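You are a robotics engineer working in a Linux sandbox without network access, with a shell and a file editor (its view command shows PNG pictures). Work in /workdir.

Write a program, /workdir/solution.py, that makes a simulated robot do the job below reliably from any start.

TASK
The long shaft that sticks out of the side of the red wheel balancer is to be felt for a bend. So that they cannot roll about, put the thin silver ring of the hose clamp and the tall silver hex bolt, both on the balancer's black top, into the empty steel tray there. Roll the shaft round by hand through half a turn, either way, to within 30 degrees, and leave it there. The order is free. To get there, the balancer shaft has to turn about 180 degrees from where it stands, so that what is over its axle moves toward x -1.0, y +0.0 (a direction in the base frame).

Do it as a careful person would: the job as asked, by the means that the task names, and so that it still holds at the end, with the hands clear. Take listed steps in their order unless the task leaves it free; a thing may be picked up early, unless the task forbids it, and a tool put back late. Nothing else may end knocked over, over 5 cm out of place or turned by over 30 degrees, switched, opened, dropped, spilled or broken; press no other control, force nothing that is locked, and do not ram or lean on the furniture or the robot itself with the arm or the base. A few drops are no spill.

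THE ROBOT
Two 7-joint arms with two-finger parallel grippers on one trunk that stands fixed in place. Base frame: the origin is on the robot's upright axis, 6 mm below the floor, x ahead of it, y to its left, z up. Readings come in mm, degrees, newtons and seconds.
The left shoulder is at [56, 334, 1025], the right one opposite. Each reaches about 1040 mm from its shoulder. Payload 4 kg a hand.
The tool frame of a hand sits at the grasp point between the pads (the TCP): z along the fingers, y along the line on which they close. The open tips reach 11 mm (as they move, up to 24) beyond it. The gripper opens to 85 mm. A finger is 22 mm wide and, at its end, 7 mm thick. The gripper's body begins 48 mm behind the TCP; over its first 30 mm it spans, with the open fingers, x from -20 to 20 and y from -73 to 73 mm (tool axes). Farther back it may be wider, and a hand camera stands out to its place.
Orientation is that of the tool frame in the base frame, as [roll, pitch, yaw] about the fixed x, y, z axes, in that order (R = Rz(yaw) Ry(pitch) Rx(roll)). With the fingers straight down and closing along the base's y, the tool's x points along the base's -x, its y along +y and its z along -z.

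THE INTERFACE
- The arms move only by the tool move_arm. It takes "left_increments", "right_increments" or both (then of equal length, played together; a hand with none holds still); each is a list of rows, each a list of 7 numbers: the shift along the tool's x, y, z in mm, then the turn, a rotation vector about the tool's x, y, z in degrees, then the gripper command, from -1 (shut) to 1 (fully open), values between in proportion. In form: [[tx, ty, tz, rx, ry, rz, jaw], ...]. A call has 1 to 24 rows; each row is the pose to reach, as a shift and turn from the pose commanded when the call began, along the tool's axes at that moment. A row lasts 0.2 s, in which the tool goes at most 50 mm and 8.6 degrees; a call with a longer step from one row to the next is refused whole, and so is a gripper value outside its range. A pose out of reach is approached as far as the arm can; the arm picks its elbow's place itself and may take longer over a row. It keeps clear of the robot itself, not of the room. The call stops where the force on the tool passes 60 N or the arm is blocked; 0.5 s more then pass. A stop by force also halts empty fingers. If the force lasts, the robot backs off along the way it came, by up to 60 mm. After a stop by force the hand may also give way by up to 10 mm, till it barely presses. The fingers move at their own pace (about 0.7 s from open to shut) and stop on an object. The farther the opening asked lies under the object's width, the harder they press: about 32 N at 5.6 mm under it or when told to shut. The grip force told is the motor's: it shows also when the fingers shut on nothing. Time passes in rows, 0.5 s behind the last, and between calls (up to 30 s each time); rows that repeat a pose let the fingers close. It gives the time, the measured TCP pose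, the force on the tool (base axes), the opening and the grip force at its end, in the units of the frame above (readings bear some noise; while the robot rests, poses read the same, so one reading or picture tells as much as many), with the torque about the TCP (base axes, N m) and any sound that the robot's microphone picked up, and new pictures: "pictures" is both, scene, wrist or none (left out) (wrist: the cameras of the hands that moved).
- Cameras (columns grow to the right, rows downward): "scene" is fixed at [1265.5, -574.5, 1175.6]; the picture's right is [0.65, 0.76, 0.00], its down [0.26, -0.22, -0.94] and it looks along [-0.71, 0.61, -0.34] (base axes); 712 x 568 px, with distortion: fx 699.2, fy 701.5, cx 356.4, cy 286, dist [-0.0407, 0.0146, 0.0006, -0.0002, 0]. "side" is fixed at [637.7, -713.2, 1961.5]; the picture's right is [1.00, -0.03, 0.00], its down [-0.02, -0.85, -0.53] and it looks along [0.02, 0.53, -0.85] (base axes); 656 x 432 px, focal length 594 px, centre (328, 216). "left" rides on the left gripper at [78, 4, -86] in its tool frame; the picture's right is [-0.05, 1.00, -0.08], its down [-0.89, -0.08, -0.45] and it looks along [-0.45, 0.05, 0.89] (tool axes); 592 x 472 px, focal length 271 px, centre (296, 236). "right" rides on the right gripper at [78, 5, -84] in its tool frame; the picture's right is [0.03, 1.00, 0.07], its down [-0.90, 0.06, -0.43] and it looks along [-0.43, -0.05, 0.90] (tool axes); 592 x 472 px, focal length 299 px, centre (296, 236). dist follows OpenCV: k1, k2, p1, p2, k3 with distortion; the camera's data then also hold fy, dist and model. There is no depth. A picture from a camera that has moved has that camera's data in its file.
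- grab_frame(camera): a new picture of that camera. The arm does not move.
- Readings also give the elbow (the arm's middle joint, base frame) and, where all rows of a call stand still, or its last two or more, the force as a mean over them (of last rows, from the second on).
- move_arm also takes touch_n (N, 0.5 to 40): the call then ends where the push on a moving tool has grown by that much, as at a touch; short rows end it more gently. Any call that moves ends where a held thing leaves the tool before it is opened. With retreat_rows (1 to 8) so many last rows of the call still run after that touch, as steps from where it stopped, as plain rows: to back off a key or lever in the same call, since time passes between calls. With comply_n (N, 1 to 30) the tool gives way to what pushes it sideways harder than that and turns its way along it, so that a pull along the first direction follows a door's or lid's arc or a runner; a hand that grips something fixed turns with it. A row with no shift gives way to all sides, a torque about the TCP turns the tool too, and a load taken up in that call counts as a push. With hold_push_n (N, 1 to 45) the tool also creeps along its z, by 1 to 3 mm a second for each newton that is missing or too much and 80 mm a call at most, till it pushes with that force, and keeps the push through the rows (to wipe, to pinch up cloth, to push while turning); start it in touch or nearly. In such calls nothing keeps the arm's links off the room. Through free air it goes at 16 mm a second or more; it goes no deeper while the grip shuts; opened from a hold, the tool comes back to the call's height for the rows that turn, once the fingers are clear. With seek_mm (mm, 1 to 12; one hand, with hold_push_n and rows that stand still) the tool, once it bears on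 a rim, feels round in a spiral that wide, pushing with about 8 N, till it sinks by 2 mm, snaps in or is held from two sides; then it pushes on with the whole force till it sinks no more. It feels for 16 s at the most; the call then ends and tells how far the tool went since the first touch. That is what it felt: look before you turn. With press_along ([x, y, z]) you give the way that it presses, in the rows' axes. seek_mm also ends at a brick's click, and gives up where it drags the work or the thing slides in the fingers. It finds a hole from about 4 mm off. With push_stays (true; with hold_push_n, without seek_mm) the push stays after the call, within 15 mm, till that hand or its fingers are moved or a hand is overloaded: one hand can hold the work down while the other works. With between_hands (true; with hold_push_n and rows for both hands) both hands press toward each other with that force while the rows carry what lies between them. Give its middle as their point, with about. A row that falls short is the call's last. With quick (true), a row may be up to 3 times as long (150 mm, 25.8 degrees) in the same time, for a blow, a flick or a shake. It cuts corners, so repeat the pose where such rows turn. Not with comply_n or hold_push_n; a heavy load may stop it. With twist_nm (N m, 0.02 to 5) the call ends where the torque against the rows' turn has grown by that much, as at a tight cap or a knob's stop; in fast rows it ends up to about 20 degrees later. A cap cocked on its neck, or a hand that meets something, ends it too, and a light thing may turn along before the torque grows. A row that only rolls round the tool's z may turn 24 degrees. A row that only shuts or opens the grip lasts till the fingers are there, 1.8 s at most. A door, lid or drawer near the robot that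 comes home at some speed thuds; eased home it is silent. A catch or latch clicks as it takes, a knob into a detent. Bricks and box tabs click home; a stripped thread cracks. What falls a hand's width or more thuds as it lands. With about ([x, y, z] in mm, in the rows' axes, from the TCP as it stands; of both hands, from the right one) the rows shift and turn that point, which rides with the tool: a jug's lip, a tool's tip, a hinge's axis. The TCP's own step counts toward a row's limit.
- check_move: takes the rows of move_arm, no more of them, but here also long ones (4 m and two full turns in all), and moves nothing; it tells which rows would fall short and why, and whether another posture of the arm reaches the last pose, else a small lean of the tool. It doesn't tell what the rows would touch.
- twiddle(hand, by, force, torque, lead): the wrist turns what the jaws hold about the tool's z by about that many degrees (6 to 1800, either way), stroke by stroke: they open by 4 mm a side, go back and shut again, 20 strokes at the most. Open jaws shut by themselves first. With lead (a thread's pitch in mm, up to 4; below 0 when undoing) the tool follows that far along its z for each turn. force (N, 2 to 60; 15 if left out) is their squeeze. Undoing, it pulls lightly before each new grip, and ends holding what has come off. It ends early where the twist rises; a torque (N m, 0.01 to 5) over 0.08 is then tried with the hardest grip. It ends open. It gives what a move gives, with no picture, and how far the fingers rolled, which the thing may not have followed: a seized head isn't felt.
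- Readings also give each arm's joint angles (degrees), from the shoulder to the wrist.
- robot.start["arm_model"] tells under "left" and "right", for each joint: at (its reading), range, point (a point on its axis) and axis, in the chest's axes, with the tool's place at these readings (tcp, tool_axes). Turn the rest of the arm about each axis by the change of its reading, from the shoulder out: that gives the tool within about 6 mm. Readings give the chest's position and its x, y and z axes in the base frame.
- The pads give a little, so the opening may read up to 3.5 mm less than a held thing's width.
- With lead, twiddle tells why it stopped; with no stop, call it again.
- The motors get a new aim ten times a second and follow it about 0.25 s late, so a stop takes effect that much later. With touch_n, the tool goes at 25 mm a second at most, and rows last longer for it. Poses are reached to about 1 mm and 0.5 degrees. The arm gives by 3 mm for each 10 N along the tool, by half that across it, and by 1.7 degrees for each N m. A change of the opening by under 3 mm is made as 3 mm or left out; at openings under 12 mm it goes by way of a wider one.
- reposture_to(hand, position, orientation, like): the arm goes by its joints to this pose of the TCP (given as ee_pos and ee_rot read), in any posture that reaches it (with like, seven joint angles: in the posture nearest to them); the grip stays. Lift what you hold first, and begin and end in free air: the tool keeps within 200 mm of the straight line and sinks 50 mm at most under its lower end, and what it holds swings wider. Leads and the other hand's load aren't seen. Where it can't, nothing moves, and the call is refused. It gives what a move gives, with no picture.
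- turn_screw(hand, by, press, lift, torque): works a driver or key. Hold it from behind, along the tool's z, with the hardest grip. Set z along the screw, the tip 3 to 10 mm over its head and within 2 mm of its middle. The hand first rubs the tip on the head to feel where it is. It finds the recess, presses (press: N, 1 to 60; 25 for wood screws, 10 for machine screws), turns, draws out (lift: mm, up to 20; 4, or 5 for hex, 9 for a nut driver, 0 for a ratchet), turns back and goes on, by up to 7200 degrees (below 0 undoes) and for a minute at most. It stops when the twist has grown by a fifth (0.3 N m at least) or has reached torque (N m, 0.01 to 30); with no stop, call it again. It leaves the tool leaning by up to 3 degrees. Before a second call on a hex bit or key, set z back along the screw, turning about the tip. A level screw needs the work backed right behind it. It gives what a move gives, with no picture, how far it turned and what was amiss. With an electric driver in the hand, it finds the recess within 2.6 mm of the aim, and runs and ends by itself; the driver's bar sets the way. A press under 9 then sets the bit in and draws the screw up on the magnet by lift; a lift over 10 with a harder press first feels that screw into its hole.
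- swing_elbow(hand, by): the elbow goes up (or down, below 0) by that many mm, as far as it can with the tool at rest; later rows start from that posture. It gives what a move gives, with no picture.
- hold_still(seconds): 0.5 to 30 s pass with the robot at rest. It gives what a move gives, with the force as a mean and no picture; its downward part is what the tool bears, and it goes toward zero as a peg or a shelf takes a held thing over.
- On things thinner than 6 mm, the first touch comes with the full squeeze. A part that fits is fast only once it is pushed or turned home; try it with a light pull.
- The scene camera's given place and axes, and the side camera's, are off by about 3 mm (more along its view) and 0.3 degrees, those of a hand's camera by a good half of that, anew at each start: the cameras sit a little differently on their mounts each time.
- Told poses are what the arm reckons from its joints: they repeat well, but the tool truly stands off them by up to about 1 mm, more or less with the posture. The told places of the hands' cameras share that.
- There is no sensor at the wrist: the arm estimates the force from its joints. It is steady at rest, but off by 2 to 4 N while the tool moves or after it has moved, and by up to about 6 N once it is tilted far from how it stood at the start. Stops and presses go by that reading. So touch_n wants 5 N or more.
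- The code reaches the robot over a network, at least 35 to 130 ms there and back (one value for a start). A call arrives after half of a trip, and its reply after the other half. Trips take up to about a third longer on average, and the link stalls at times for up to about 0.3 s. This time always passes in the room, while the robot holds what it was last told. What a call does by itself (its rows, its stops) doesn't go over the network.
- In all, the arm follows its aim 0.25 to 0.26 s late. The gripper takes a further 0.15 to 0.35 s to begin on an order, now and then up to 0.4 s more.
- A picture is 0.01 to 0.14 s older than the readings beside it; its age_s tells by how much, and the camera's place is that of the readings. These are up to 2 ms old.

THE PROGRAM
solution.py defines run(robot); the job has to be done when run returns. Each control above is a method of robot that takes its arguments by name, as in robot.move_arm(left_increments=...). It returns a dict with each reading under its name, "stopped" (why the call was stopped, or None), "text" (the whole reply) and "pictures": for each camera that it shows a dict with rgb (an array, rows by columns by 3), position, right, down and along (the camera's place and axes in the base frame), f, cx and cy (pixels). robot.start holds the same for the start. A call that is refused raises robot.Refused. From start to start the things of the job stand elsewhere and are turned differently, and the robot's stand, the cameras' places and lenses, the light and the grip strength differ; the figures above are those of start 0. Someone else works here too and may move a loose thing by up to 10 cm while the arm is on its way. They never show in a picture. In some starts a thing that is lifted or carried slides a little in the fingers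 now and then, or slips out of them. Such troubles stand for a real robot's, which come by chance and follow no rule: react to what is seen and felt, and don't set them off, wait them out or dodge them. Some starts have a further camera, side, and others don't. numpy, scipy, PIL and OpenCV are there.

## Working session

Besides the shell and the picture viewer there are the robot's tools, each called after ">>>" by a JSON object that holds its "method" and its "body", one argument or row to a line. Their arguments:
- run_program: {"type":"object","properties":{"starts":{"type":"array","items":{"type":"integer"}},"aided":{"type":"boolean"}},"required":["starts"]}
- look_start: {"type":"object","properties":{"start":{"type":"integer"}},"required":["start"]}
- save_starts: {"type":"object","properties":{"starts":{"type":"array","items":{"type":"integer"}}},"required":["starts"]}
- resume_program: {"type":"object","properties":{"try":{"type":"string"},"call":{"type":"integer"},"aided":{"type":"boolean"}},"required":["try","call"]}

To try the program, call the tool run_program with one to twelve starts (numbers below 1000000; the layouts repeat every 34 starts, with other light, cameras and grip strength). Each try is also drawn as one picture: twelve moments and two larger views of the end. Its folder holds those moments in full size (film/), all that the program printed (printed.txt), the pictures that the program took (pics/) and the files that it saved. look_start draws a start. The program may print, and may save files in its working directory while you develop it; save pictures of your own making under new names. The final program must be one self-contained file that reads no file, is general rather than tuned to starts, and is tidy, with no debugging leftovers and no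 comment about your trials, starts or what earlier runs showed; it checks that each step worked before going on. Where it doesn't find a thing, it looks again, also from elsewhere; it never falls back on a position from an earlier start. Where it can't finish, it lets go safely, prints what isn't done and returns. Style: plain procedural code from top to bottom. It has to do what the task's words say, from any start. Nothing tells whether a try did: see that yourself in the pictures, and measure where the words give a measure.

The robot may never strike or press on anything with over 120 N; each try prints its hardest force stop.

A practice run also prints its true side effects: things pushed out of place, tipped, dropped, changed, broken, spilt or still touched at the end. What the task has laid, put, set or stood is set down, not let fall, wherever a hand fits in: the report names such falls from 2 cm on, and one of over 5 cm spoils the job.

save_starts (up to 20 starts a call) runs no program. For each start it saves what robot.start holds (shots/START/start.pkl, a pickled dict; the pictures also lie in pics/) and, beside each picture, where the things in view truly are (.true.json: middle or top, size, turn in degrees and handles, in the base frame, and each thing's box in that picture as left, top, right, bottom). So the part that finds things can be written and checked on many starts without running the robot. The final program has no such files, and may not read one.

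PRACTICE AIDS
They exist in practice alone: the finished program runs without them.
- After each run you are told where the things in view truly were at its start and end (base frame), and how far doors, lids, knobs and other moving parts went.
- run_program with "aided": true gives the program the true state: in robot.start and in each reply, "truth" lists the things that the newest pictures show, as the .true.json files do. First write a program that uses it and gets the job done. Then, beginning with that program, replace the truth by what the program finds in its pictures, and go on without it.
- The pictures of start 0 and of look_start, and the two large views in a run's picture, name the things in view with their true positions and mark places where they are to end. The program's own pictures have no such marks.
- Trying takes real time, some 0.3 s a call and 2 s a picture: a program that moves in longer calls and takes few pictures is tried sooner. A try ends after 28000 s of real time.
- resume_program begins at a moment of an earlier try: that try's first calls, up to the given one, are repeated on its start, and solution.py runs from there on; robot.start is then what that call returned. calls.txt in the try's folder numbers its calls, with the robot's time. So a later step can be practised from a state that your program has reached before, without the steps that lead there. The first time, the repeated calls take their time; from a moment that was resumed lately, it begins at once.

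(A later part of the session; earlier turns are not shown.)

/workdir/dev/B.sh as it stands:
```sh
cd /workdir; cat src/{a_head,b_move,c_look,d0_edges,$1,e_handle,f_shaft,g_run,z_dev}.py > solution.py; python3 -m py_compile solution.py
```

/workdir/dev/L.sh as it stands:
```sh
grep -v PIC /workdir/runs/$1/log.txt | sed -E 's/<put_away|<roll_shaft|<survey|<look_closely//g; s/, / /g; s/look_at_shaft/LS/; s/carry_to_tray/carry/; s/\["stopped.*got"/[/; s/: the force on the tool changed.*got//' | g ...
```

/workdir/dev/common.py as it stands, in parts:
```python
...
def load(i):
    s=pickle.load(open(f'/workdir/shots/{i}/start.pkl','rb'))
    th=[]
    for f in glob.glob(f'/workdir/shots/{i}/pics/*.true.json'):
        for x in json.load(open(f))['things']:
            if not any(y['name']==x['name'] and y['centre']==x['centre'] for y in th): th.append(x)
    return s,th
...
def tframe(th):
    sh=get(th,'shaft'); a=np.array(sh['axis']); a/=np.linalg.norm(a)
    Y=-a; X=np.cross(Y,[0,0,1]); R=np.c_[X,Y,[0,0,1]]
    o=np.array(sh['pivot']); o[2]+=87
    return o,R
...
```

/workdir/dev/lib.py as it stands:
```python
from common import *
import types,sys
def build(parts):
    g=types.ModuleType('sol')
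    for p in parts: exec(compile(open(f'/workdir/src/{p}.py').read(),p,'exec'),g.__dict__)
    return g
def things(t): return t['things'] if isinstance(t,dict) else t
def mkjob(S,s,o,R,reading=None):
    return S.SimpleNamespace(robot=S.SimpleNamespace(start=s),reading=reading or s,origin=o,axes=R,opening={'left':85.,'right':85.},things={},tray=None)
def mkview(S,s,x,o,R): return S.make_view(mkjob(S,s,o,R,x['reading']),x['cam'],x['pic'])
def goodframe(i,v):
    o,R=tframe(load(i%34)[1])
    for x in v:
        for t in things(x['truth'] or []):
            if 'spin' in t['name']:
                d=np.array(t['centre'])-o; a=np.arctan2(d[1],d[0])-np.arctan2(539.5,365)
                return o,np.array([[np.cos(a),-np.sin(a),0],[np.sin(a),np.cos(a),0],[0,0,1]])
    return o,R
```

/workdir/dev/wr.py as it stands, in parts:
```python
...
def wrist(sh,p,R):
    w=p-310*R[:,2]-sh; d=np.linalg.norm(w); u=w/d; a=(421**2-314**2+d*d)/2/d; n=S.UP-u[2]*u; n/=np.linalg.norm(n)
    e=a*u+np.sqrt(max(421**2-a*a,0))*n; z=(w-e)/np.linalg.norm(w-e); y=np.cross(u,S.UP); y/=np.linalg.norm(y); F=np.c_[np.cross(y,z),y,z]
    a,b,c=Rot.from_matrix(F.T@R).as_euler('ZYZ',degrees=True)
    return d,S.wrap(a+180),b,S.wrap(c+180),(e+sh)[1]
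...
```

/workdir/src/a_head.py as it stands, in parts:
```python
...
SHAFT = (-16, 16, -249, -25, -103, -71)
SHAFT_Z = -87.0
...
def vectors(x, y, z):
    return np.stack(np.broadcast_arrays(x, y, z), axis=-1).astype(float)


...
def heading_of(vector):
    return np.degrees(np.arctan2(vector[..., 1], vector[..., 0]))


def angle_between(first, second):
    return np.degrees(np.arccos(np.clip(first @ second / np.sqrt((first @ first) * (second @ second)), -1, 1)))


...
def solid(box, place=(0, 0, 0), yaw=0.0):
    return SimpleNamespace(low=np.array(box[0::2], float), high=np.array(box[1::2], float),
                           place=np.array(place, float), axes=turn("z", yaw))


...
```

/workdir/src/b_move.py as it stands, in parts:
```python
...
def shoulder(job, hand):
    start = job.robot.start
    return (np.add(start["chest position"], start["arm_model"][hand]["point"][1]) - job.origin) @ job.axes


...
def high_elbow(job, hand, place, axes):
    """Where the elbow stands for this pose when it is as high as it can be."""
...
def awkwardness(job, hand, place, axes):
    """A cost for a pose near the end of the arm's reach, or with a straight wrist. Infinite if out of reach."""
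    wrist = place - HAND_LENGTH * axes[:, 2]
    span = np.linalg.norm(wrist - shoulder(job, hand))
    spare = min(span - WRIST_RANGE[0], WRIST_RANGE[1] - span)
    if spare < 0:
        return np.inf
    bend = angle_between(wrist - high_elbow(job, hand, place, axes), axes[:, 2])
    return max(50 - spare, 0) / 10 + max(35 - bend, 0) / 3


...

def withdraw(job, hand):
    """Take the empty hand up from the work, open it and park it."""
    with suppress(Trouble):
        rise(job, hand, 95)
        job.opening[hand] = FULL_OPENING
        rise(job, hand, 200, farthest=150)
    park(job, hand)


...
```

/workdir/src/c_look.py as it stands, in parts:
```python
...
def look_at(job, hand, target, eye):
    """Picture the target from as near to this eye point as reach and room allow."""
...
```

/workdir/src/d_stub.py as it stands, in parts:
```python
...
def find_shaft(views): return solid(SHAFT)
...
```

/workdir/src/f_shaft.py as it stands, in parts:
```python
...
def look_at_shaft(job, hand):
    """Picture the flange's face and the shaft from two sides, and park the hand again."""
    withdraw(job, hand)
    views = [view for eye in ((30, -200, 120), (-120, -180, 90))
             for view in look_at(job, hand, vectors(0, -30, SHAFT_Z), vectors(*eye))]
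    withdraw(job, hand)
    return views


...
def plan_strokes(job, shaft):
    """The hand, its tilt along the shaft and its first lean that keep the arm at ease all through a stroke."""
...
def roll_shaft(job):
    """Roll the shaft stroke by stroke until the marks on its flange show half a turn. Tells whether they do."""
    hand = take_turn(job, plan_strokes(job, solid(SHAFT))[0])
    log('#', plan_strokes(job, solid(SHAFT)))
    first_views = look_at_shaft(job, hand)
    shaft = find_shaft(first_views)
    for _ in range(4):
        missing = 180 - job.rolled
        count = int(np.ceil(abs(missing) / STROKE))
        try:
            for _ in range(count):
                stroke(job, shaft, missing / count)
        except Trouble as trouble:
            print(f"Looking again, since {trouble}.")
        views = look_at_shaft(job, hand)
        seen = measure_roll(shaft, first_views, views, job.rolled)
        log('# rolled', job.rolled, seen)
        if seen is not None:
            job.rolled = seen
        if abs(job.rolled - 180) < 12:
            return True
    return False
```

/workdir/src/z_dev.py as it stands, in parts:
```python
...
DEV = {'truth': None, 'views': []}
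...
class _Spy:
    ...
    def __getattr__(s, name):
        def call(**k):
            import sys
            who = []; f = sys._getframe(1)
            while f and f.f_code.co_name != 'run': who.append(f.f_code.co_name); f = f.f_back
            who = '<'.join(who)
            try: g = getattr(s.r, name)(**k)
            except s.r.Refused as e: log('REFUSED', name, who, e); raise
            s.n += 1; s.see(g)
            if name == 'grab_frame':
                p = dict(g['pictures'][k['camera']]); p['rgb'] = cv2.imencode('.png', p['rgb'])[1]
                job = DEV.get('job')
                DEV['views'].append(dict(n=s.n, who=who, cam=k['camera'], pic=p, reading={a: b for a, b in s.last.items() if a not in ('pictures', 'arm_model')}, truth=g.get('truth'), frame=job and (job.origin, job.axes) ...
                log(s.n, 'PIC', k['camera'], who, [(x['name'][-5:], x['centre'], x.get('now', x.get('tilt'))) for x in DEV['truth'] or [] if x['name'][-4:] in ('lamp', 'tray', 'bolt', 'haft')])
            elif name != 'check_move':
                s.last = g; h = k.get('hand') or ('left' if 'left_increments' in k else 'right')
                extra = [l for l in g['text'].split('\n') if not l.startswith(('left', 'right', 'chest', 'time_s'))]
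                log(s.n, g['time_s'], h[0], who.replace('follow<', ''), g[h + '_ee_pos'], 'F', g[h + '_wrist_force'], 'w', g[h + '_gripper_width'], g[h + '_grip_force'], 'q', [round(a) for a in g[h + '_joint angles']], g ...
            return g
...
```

```bash
cd /workdir
sed -i 's/<put_away|/<put_things_away|<take_stock|<put_away|/' dev/L.sh
bash dev/L.sh 008_start92 | tail -4 | cut -c1-220; echo; bash dev/L.sh 008_start75 | grep -n -E "^#|pick_up" | cut -c1-250 | sed -n 9,30p;  bash dev/L.sh 008_start75 | grep -E " r " | cut -c1-170 | grep -v set_open; grep -A3 "^# bolt" runs/008_start75/log.txt | sed -n 5,8p
```

```text
75 128.9 l park<park<withdraw<take_turn [442.4 335.4 1074.9] F [1.7 -1.4 -2.4] w 85.2 0.1 q [-21 4 -21 99 1 68 0]  
# ('right' 35 0)
76 133.4 r move<travel<look_at<LS [567.3 -240.7 843.7] F [1.5 1.3 1.7] w 85.2 0.0 q [-9 46 -7 84 -22 61 -60]  
78 139.1 r move<travel<look_at<LS [500.2 -263.6 783.3] F [2.5 1.2 0.9] w 85.2 0.1 q [-40 52 -36 136 20 -26 12] stopped in row 20 (right hand): the arm was blocked (upper arm on something outside); the commanded pose is n

44:# bolt {'place': array([177.4 465.   45.3]) 'axes': array([[ 0.9  0.   0.4],
45:67 113.3 l set_opening<pick_up [775.0 320.4 873.6] F [2.6 -0.8 -0.2] w 40.6 0.1 q [-2 53 -5 58 5 54 -2]  
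46:68 114.9 l move<travel<pick_up [812.4 388.8 856.0] F [3.3 -1.1 -1.8] w 40.6 0.0 q [-6 54 -4 61 4 40 -2]  
47:70 119.6 l pick_up [837.7 389.5 802.8] F [1.6 -2.5 1.1] w 40.6 0.0 q [-6 61 -3 56 4 38 -2]  
48:71 121.4 l set_opening<pick_up [837.6 389.5 802.9] F [1.6 -2.6 1.2] w 12.1 27.3 q [-6 61 -3 56 4 38 -2]  
63:# bolt {'place': array([178.3 463.   44.9]) 'axes': array([[ 0.7  0.5  0.4],
64:96 156.1 l set_opening<pick_up [775.4 319.5 874.6] F [1.8 -0.4 0.3] w 39.8 0.1 q [-4 53 -12 58 12 54 -7]  
65:97 158.5 l move<travel<pick_up [814.1 370.4 852.8] F [3.7 -0.6 -0.8] w 39.8 0.0 q [8 56 9 61 16 41 -49]  
66:99 163.2 l pick_up [838.4 387.8 802.3] F [2.0 -1.1 0.5] w 39.8 0.0 q [6 63 9 56 16 39 -48]  
67:100 165.0 l set_opening<pick_up [838.4 387.8 802.5] F [2.2 -1.3 0.5] w 12.1 27.0 q [6 63 9 56 16 39 -48]  
82:# bolt {'place': array([132.8 482.9  26.4]) 'axes': array([[ 0.5  0.8  0.2],
83:125 199.1 l set_opening<pick_up [732.5 339.7 873.3] F [1.7 -2.0 -1.8] w 34.3 0.1 q [-8 48 -14 70 14 48 -9]  
84:126 202.3 l move<travel<pick_up [793.0 405.4 843.9] F [5.5 -1.6 0.0] w 34.3 0.1 q [8 62 14 48 11 60 -67]  
85:128 204.8 l lower_to_touch<pick_up [792.7 405.8 799.6] F [2.8 -1.1 -0.6] w 34.3 0.0 q [8 65 15 50 11 55 -69]  
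86:129 206.6 l lower_to_touch<pick_up [793.2 405.7 799.3] F [4.2 -2.7 0.0] w 34.3 0.6 q [8 65 15 50 11 55 -69] stopped in row 6 (left hand) []
100:# bolt {'place': array([133.  483.8  26.4]) 'axes': array([[ 0.5  0.9  0.2],
101:153 240.0 l set_opening<pick_up [732.3 341.2 873.3] F [2.0 0.5 1.7] w 33.5 0.0 q [-8 48 -13 70 14 47 -8]  
102:154 243.3 l move<travel<pick_up [792.3 406.0 842.7] F [3.2 0.4 -0.3] w 33.5 0.1 q [8 62 16 46 10 62 -67]  
103:156 245.8 l lower_to_touch<pick_up [792.2 406.4 799.8] F [1.8 -0.7 -2.4] w 33.5 0.1 q [9 65 16 48 10 57 -69]  
104:157 247.2 l lower_to_touch<pick_up [792.9 405.8 799.6] F [2.2 -1.8 1.3] w 33.5 0.1 q [9 65 16 48 10 56 -69] stopped in row 5 (left hand) []
118:# bolt {'place': array([132.1 483.8  26.4]) 'axes': array([[ 0.5  0.9  0.2],
119:181 280.1 l set_opening<pick_up [730.5 340.8 873.4] F [3.5 0.0 -0.2] w 33.9 0.1 q [-7 48 -12 70 12 48 -8]  
2 15.6 r park<park [443.9 -334.3 1074.6] F [-0.3 1.1 0.3] w 85.0 0.1 q [-7 3 -7 99 0 68 0]  
272 419.1 r move<travel<look_at<LS [680.7 -179.7 834.1] F [-0.4 -0.6 -0.5] w 85.0 0.1 q [2 62 -1 48 -24 79 -66]  
274 424.7 r move<travel<look_at<LS [598.7 -229.0 746.9] F [1.3 0.8 -0.9] w 85.0 0.1 q [-51 81 -51 115 42 -16 41]  
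275 426.3 r move<travel<look_at<LS [592.2 -232.5 740.0] F [1.9 0.8 -1.1] w 85.0 0.1 q [-57 90 -56 112 55 -8 46]  
276 429.9 r raise_elbow<look_at<LS [591.5 -245.0 736.5] F [1.4 1.5 -0.4] w 85.0 0.0 q [-38 72 -23 113 76 -43 8] stopped (right hand): the arm was blocked (upper arm on so
278 432.3 r move<rise<withdraw<LS [591.3 -244.6 852.1] F [0.7 0.8 -2.6] w 85.0 0.1 q [-41 55 -29 118 81 -39 -8]  ['hardest press of base trunk or arm so far: 58 N' 'stops
279 434.5 r move<rise<withdraw<LS [591.5 -245.2 957.0] F [1.0 1.2 -1.1] w 85.0 0.0 q [-43 40 -32 117 93 -40 -32]  ['hardest press of base trunk or arm so far: 58 N' 'stop
280 441.4 r park<park<withdraw<LS [443.7 -333.7 1075.2] F [0.4 0.4 -0.6] w 85.0 0.1 q [-19 4 -19 98 1 68 0]  ['hardest press of base trunk or arm so far: 58 N' 'stops so 
281 445.9 r move<travel<stroke [684.4 -218.4 723.1] F [-0.5 0.4 1.0] w 60.5 0.1 q [27 71 15 51 10 68 -113]  ['hardest press of base trunk or arm so far: 58 N' 'stops so f
282 450.5 r stroke [685.3 -243.6 665.7] F [0.7 0.4 1.9] w 60.5 0.3 q [25 75 16 53 10 61 -113]  ['hardest press of base trunk or arm so far: 58 N' 'stops so far: 1']
284 455.8 r stroke [688.3 -243.4 667.0] F [-0.2 2.7 -1.2] w 31.6 28.9 q [57 82 50 97 4 -4 -154]  ['hardest press of base trunk or arm so far: 58 N' 'stops so far: 1']
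286 459.6 r move<stroke [645.9 -217.9 709.0] F [1.2 -0.4 1.5] w 60.1 0.2 q [64 77 52 104 3 -2 -153]  ['hardest press of base trunk or arm so far: 58 N' 'stops so far: 1']
287 462.3 r move<travel<stroke [683.6 -217.1 723.2] F [0.5 -1.1 1.3] w 60.1 0.0 q [28 71 18 52 8 67 -112]  ['hardest press of base trunk or arm so far: 58 N' 'stops so fa
288 466.9 r stroke [686.2 -243.3 665.4] F [0.4 0.5 1.5] w 60.1 0.1 q [26 75 18 53 7 61 -112]  ['hardest press of base trunk or arm so far: 58 N' 'stops so far: 1']
290 472.6 r stroke [688.1 -243.5 667.4] F [-4.1 1.7 1.3] w 31.2 29.4 q [57 82 50 97 -2 -4 -148]  ['hardest press of base trunk or arm so far: 58 N' 'stops so far: 1']
292 476.8 r move<stroke [646.9 -218.6 708.6] F [0.6 -0.5 1.6] w 60.1 0.1 q [64 77 51 105 -3 -3 -147]  ['hardest press of base trunk or arm so far: 58 N' 'stops so far: 1'
293 479.5 r move<travel<stroke [683.7 -215.7 724.5] F [-0.2 0.0 0.5] w 60.1 0.0 q [29 71 20 52 5 67 -111]  ['hardest press of base trunk or arm so far: 58 N' 'stops so fa
294 484.1 r stroke [686.0 -244.3 665.3] F [0.7 0.2 1.0] w 60.1 0.1 q [27 76 20 52 5 61 -110]  ['hardest press of base trunk or arm so far: 58 N' 'stops so far: 1']
296 489.6 r stroke [688.6 -244.1 667.0] F [-1.1 -0.7 0.6] w 31.2 28.8 q [56 82 50 97 -5 -4 -144]  ['hardest press of base trunk or arm so far: 58 N' 'stops so far: 1']
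298 493.4 r move<stroke [646.4 -218.1 709.1] F [0.4 0.6 1.1] w 60.1 0.0 q [64 76 51 105 -6 -3 -143]  ['hardest press of base trunk or arm so far: 58 N' 'stops so far: 1']
299 496.1 r move<travel<stroke [684.1 -216.6 724.2] F [0.4 0.4 1.3] w 60.1 0.1 q [29 71 21 51 4 67 -110]  ['hardest press of base trunk or arm so far: 58 N' 'stops so far
300 500.7 r stroke [686.1 -243.9 665.2] F [-0.4 -0.7 1.3] w 60.1 0.1 q [27 76 21 53 4 60 -110]  ['hardest press of base trunk or arm so far: 58 N' 'stops so far: 1']
302 506.2 r stroke [688.7 -243.8 666.8] F [-1.4 -1.2 -1.8] w 31.2 28.4 q [57 82 50 97 -6 -3 -144]  ['hardest press of base trunk or arm so far: 58 N' 'stops so far: 1']
304 510.6 r move<stroke [646.6 -218.0 708.3] F [1.1 -0.2 1.5] w 60.1 0.2 q [64 77 51 104 -8 -2 -143]  ['hardest press of base trunk or arm so far: 58 N' 'stops so far: 1'
305 513.4 r move<rise<withdraw<LS [646.5 -217.4 852.1] F [1.5 0.7 0.8] w 60.1 0.2 q [67 58 58 108 -3 8 -133]  ['hardest press of base trunk or arm so far: 58 N' 'stops so
306 515.5 r move<rise<withdraw<LS [647.5 -217.0 957.3] F [0.1 -0.2 0.4] w 84.6 0.1 q [70 46 63 104 4 19 -130]  ['hardest press of base trunk or arm so far: 58 N' 'stops s
307 522.9 r park<park<withdraw<LS [443.5 -333.9 1074.7] F [0.7 0.7 -1.5] w 85.0 0.0 q [-6 3 -6 99 0 68 0]  ['hardest press of base trunk or arm so far: 58 N' 'stops so fa
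308 527.0 r move<travel<look_at<LS [680.1 -178.9 834.5] F [-0.5 0.7 0.1] w 84.6 0.0 q [2 62 0 48 -25 80 -65]  ['hardest press of base trunk or arm so far: 58 N' 'stops so
310 532.6 r move<travel<look_at<LS [598.2 -229.4 746.4] F [0.3 2.1 -1.1] w 84.6 0.0 q [-51 81 -50 115 42 -16 41]  ['hardest press of base trunk or arm so far: 58 N' 'stop
311 534.2 r move<travel<look_at<LS [591.8 -233.1 739.2] F [0.8 0.7 -0.1] w 84.6 0.0 q [-57 90 -56 112 55 -8 46]  ['hardest press of base trunk or arm so far: 58 N' 'stops
312 537.1 r raise_elbow<look_at<LS [596.2 -279.5 743.1] F [0.7 1.9 -1.9] w 84.6 0.0 q [-33 68 -13 113 74 -53 5]  ['the right upper arm leant on something up to 141 N' 'ha
314 540.6 r move<rise<withdraw<LS [602.2 -281.9 751.8] F [1.4 1.1 -0.3] w 84.6 0.1 q [-33 67 -12 113 74 -54 4] stopped in row 3 (right hand): the arm was blocked (upper a
315 547.5 r park<park<withdraw<LS [443.7 -334.1 1074.6] F [0.5 0.8 -0.3] w 84.6 0.0 q [-11 3 -10 99 1 68 0]  ['the right upper arm leant on something up to 55 N' 'hardest
--
# bolt {'place': array([178.3, 463. ,  44.9]), 'axes': array([[ 0.7,  0.5,  0.4],
       [ 0.5, -0.9,  0.3],
       [ 0.5,  0. , -0.9]]), 'heading': np.float64(31.76680202942465), 'tilt': 30, 'width': 12.0, 'opening': 40, 'way_out': array([-0.4, -0.3,  0.9]), 'low': False, 'cost': np.float64(5.05)}
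```

View /workdir/runs/008_start92/film.png

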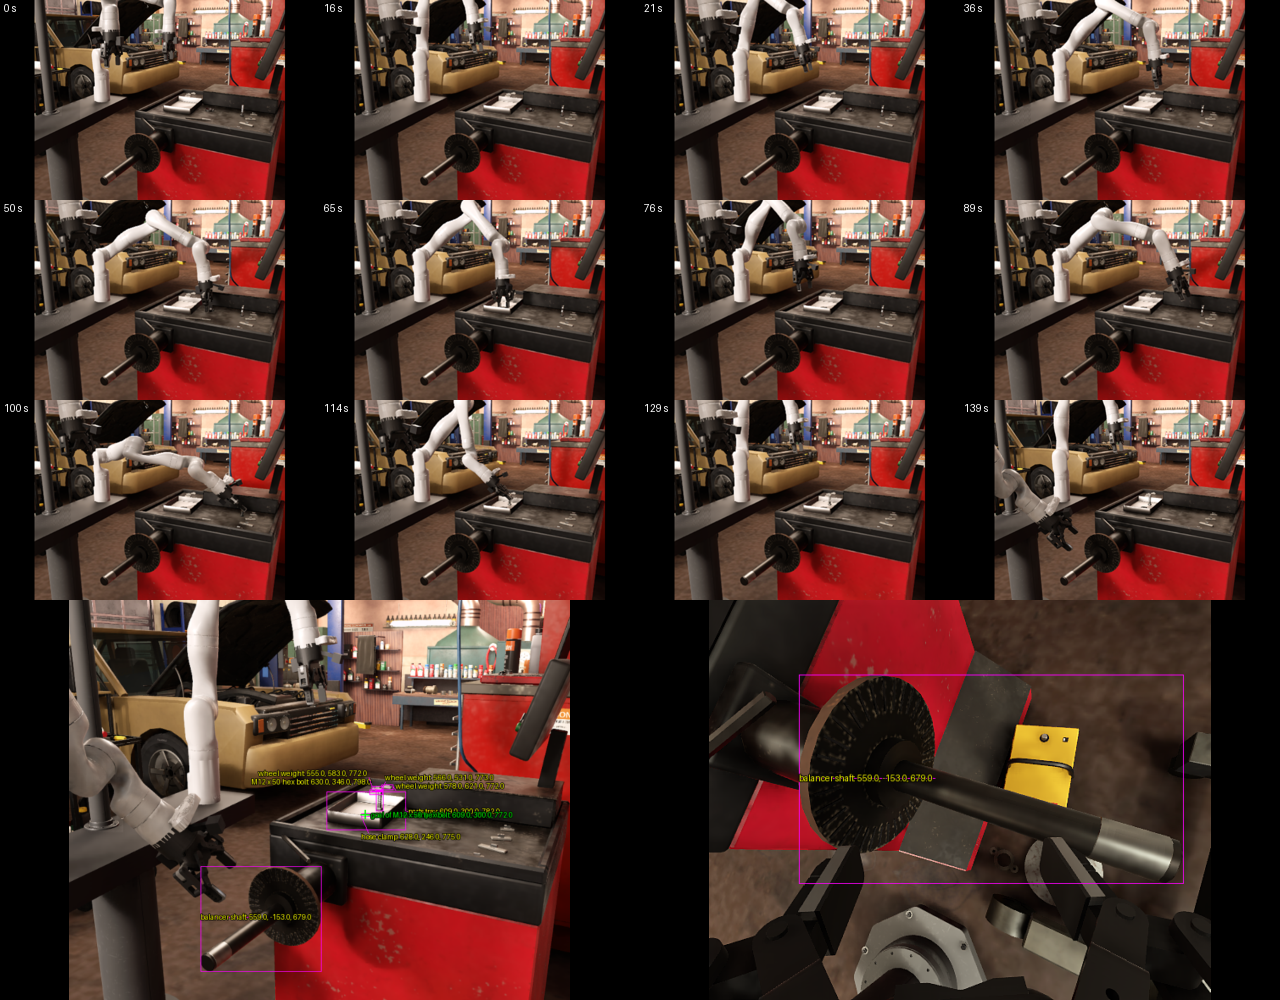

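```bash
cd /workdir && grep -E "PIC" runs/008_start84/log.txt | sed -n 13,16p | cut -c1-200; bash dev/L.sh 008_start84 | grep -E "pick_up" | cut -c1-150 | head -8; bash dev/L.sh 008_start75 | grep -E "slide|left the" | cut -c1-150;  bash dev/L.sh 008_start97 | grep -E "slide|pick_up|carry" | cut -c1-150; tail -qn1 runs/008_*/log.txt; grep -E "PIC" runs/008_start75/log.txt | tail -1
python3 - <<'E'
p='src/b_move.py'; s=open(p).read()
s=s.replace('''    """A cost for a pose near the end of the arm's reach, or with a straight wrist. Infinite if out of reach."""''','''    """A cost for a pose near the end of the arm's reach, or with a straight wrist.

    It is infinite out of reach, and where the arm would lean out past the shaft's tip into the room.
    """''')
s=s.replace("    if spare < 0:\n","    if spare < 0 or wrist[1] < SHAFT[2] + 45:\n")
open(p,'w').write(s)
p='src/f_shaft.py'; s=open(p).read()
s=s.replace('''    """Picture the flange's face and the shaft from two sides, and park the hand again."""
    withdraw(job, hand)
    views = [view for eye in ((30, -200, 120), (-120, -180, 90))
             for view in look_at(job, hand, vectors(0, -30, SHAFT_Z), vectors(*eye))]
    withdraw(job, hand)
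    return views
''','''    """Picture the shaft from the front and from the back."""
    return [view for x in (-80, 70)
            for view in look_at(job, hand, vectors(0, -120, SHAFT_Z), vectors(x, -120, 130))]


def look_at_flange(job, hand):
    return look_at(job, hand, vectors(0, -20, SHAFT_Z), vectors(30, -195, 130))
''')
s=s.replace('''    first_views = look_at_shaft(job, hand)
    shaft = find_shaft(first_views)
''','''    withdraw(job, hand)
    views = look_at_shaft(job, hand)
    first_views = look_at_flange(job, hand)
    shaft = find_shaft(views + first_views)
''')
s=s.replace('''        views = look_at_shaft(job, hand)
        seen''','''        withdraw(job, hand)
        views = look_at_flange(job, hand)
        withdraw(job, hand)
        seen''')
open(p,'w').write(s)
p='src/z_dev.py'; s=open(p).read()
s=s.replace("g['stopped'] or '', extra or '')","'elbY', round(((g[h + '_elbow'] - DEV['job'].origin) @ DEV['job'].axes)[1]), (g['stopped'] or '')[:90], [e for e in extra if 'leant' in e] or '')")
open(p,'w').write(s)
E
cat > dev/sp.py <<'E'
from lib import *
S=build(['a_head','b_move','c_look','f_shaft'])
S.take_turn=lambda j,h:h; S.raise_elbow=lambda *a:0; S.look=lambda *a:1
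def tr(job,h,p,A):
    w=p-310*A[:,2]; e=S.high_elbow(job,h,p,A)
    print('   eye',(p+A@S.CAMERA_ON_HAND).round().astype(int),'hd %d'%S.heading_of(A[:,0]),'wY %d eY %d bend %d'%(w[1],e[1],S.angle_between(w-e,A[:,2])),end='')
S.travel=tr
for i in (0,2,3,7,9,10,13,16,24,33):
    s,th=load(i); job=mkjob(S,s,*tframe(th)); pl=S.plan_strokes(job,S.solid(S.SHAFT)); h=pl[0]
    print(i,pl,S.shoulder(job,h).round()); S.look_at_shaft(job,h); S.look_at_flange(job,h); print()
E
cd dev && python3 sp.py
```

```text
25 PIC left look<look_at<look_closely<put_away<put_things_away [('clamp', [710.0, 285.0, 768.0], 0), (' tray', [686.0, 134.0, 778.0], 0), (' bolt', [964.0, 100.0, 791.0], 0), ('shaft', [743.0, -321.0,
28 PIC left look<pick_up<put_away<put_things_away [('clamp', [710.0, 285.0, 768.0], 0), (' tray', [686.0, 134.0, 778.0], 0), (' bolt', [964.0, 100.0, 791.0], 0), ('shaft', [743.0, -321.0, 675.0], -0.0
38 PIC left look<look_at<survey<take_stock<put_things_away [('clamp', [713.0, 279.0, 768.0], 0), (' tray', [686.0, 134.0, 778.0], 0), (' bolt', [964.0, 100.0, 791.0], 0), ('shaft', [743.0, -321.0, 675
40 PIC left look<look_at<survey<take_stock<put_things_away [('clamp', [713.0, 279.0, 768.0], 0), (' tray', [686.0, 134.0, 778.0], 0), (' bolt', [964.0, 100.0, 791.0], 0), ('shaft', [743.0, -321.0, 675
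26 44.9 l set_opening<pick_up [633.7 230.2 878.9] F [3.0 0.2 0.7] w 63.3 0.0 q [-3 38 -20 91 20 38 -16]  
27 46.5 l move<travel<pick_up [708.4 284.4 844.4] F [-0.5 0.0 1.2] w 63.3 0.0 q [-2 54 -15 60 15 63 -19]  
29 49.0 l lower_to_touch<pick_up [708.5 284.4 800.8] F [1.8 0.4 1.4] w 63.3 0.1 q [-3 57 -16 62 17 58 -20]  
30 53.2 l lower_to_touch<pick_up [708.9 284.3 781.4] F [1.1 0.4 1.9] w 63.6 0.2 q [-2 59 -15 63 17 56 -20] stopped in row 18 (left hand) []
31 54.6 l move<pick_up [708.2 285.5 788.8] F [1.1 -0.3 0.1] w 63.3 0.0 q [-3 58 -16 63 17 56 -20]  
32 55.6 l move<pick_up [708.7 284.3 787.9] F [1.1 0.8 0.9] w 63.3 0.1 q [-2 58 -16 63 17 56 -20]  
33 57.6 l set_opening<pick_up [712.7 284.9 798.6] F [0.9 0.2 1.1] w 29.3 0.1 q [-3 58 -16 62 17 57 -20] stopped in row 3 (left hand): the held thing l
59 98.0 l set_opening<pick_up [840.0 72.2 866.3] F [1.5 0.8 1.1] w 40.1 0.0 q [40 62 27 60 15 27 -56]  
26 46.9 l set_opening<slide_clear [659.2 565.1 873.9] F [4.0 -2.5 0.0] w 0.0 23.2 q [-24 43 -4 78 4 43 -2]  
27 48.6 l move<travel<slide_clear [696.2 655.5 865.1] F [1.9 -0.8 -0.5] w 0.0 23.6 q [-36 53 -13 62 3 47 22]  
28 51.6 l lower_to_touch<slide_clear [695.5 655.1 806.5] F [2.1 -1.3 0.0] w 0.0 23.6 q [-36 56 -12 66 4 40 22]  
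29 54.6 l lower_to_touch<slide_clear [695.5 655.2 796.5] F [2.9 -2.2 0.7] w 0.0 21.9 q [-36 57 -12 66 4 39 22] stopped in row 12 (left hand) []
30 58.8 l slide_clear [672.0 629.4 796.3] F [2.9 -0.4 3.3] w 0.0 19.0 q [-36 54 -12 75 4 33 21]  
31 60.5 l move<rise<slide_clear [672.5 629.9 867.3] F [2.1 -0.9 -2.2] w 0.0 23.7 q [-36 48 -13 72 3 42 20]  
32 62.5 l set_opening<slide_clear [672.2 629.7 866.6] F [2.3 -3.0 -2.1] w 84.6 0.1 q [-36 48 -13 72 3 42 20]  
72 123.6 l move<carry [837.6 389.2 853.0] F [2.3 -1.1 -0.3] w 1.2 0.0 q [-6 58 -3 54 4 44 -2] stopped in row 7 (left hand): the held thing left the to
101 167.4 l move<carry [838.8 387.4 854.4] F [3.6 -1.8 -0.4] w 1.2 0.0 q [6 59 8 54 15 44 -46] stopped in row 7 (left hand): the held thing left the t
26 47.5 l set_opening<pick_up [480.0 307.2 878.4] F [-0.6 1.2 -0.4] w 68.4 0.0 q [-14 24 -22 115 16 34 -15]  
27 51.7 l move<travel<pick_up [561.5 373.8 836.1] F [-1.9 0.8 -1.0] w 68.4 0.0 q [-29 47 -42 90 36 57 62]  
29 54.2 l lower_to_touch<pick_up [561.8 374.2 791.9] F [-0.3 0.2 1.3] w 68.4 0.0 q [-28 50 -39 92 38 51 60]  
30 58.3 l lower_to_touch<pick_up [561.8 373.9 771.5] F [-0.8 0.2 1.7] w 68.4 0.1 q [-27 52 -37 93 40 49 59] stopped in row 18 (left hand) []
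31 60.4 l move<pick_up [561.0 373.7 779.2] F [-0.9 1.3 0.2] w 68.4 0.1 q [-27 51 -38 93 39 50 59]  
32 61.4 l move<pick_up [561.6 374.5 778.2] F [-0.5 2.0 -1.2] w 68.4 0.1 q [-27 52 -38 93 39 50 59]  
33 63.0 l set_opening<pick_up [561.6 374.5 778.4] F [-0.7 2.0 -0.7] w 50.8 29.1 q [-27 52 -38 93 39 50 59]  
34 65.0 l move<carry [561.5 374.3 825.5] F [-0.2 0.6 -0.7] w 50.8 29.5 q [-29 48 -40 91 36 55 62]  
35 70.1 l move<travel<carry [704.0 84.6 825.3] F [-0.8 1.6 -1.0] w 50.8 28.5 q [14 67 -27 37 25 79 12]  
37 72.2 l lower_to_touch<carry [704.1 84.9 800.4] F [0.7 1.2 0.2] w 50.8 28.7 q [14 69 -26 38 25 76 12]  
38 76.2 l lower_to_touch<carry [704.2 84.9 782.1] F [-1.7 1.0 0.2] w 50.8 28.5 q [14 70 -26 39 25 74 12] stopped in row 17 (left hand) []
54 99.0 l set_opening<pick_up [731.9 111.0 870.7] F [-0.5 2.5 -1.3] w 40.4 0.1 q [9 54 -22 60 23 54 -12]  
55 102.6 l move<travel<pick_up [774.6 120.9 837.9] F [-3.2 -0.8 0.4] w 40.4 0.0 q [48 69 30 59 35 50 -102]  
57 107.3 l pick_up [811.0 153.2 803.6] F [-2.3 -0.7 1.6] w 40.4 0.3 q [43 74 30 53 34 48 -100]  
58 109.1 l set_opening<pick_up [811.0 153.2 803.5] F [-2.1 -0.7 1.6] w 11.6 22.7 q [43 74 30 53 34 48 -100]  
59 111.2 l move<carry [811.1 153.4 851.3] F [-2.7 -1.0 -0.7] w 11.6 22.6 q [43 69 30 54 34 50 -97]  
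60 116.5 l move<travel<carry [729.3 -12.2 849.1] F [-1.5 3.5 -3.7] w 11.6 22.1 q [37 69 55 77 65 -78 -66]  
62 118.6 l lower_to_touch<carry [729.9 -12.3 823.6] F [-1.5 2.6 -2.4] w 11.6 22.1 q [37 72 55 77 63 -78 -65]  
63 122.5 l lower_to_touch<carry [730.0 -13.0 807.9] F [-1.0 2.8 -1.0] w 11.6 22.2 q [36 73 53 77 62 -77 -63] stopped in row 17 (left hand) []
cpu 14.351254422
cpu 31.748907190999997
cpu 13.104848707
cpu 7.080710878
cpu 12.420746406000001
313 PIC right look<look_at<look_at_shaft<roll_shaft [('clamp', [638.0, 385.0, 768.0], 0), (' tray', [649.0, 329.0, 776.0], 0), (' bolt', [795.0, 415.0, 765.0], 95), ('shaft', [679.0, -92.0, 670.0], 176.4)]
0 ('right', 35, 0) [-603.  -80.  258.]
   eye [ -80 -120  130] hd -4 wY -104 eY -101 bend 34   eye [  70 -120  130] hd -3 wY -115 eY -99 bend 61   eye [  30 -195  130] hd -70 wY -198 eY -144 bend 78
2 ('right', -5, 0) [-429.  284.  261.]
   eye [ -80 -120  130] hd -4 wY -106 eY 10 bend 30   eye [  70 -120  130] hd -38 wY -75 eY 85 bend 56   eye [  30 -195  130] hd -76 wY -198 eY 17 bend 89
3 ('right', 35, 0) [-634.  115.  260.]
   eye [-126 -100  130] hd -8 wY -70 eY -51 bend 40   eye [  70 -120  130] hd -18 wY -90 eY 0 bend 62   eye [ -38 -163  130] hd -100 wY -166 eY -40 bend 76
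7 ('right', 25, 0) [-624. -226.  268.]
   eye [ -80 -120  130] hd 11 wY -159 eY -168 bend 30   eye [  70 -120  130] hd 8 wY -130 eY -173 bend 65   eye [  30 -195  130] hd -72 wY -198 eY -210 bend 75
9 ('right', 35, 0) [-607.  -26.  262.]
   eye [ -80 -120  130] hd -10 wY -84 eY -77 bend 33   eye [  70 -120  130] hd -7 wY -110 eY -72 bend 62   eye [  30 -195  130] hd -74 wY -198 eY -121 bend 81
10 ('right', 35, 0) [-682.   73.  264.]
   eye [-128 -105  130] hd -17 wY -38 eY -23 bend 37   eye [  46 -114  130] hd -14 wY -90 eY -18 bend 63   eye [ -17 -177  130] hd -65 wY -135 eY -43 bend 79
13 ('left', 5, 10) [-376.  443.  258.]
   eye [ -80 -120  130] hd -2 wY -112 eY 103 bend 47   eye [  70 -120  130] hd -51 wY -65 eY 162 bend 69   eye [   3 -153  130] hd -57 wY -114 eY 135 bend 78
16 ('right', 35, 10) [-683.   45.  263.]
   eye [-104 -113  130] hd -15 wY -56 eY -39 bend 34   eye [  46 -115  130] hd -12 wY -94 eY -33 bend 62   eye [ -17 -179  130] hd -93 wY -182 eY -82 bend 87
24 ('right', 35, 0) [-472. -244.  259.]
   eye [ 15 -90 130] hd 17 wY -118 eY -172 bend 30   eye [  70 -120  130] hd 12 wY -135 eY -184 bend 45   eye [  30 -195  130] hd -69 wY -198 eY -219 bend 55
33 ('left', 5, 0) [-353.  414.  264.]
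   eye [ -80 -120  130] hd -2 wY -110 eY 83 bend 43   eye [  70 -120  130] hd -51 wY -65 eY 148 bend 62   eye [   3 -153  130] hd -87 wY -131 eY 113 bend 80
```

```bash
cd /workdir && bash dev/B.sh d_stub
```

```text
(no output)
```

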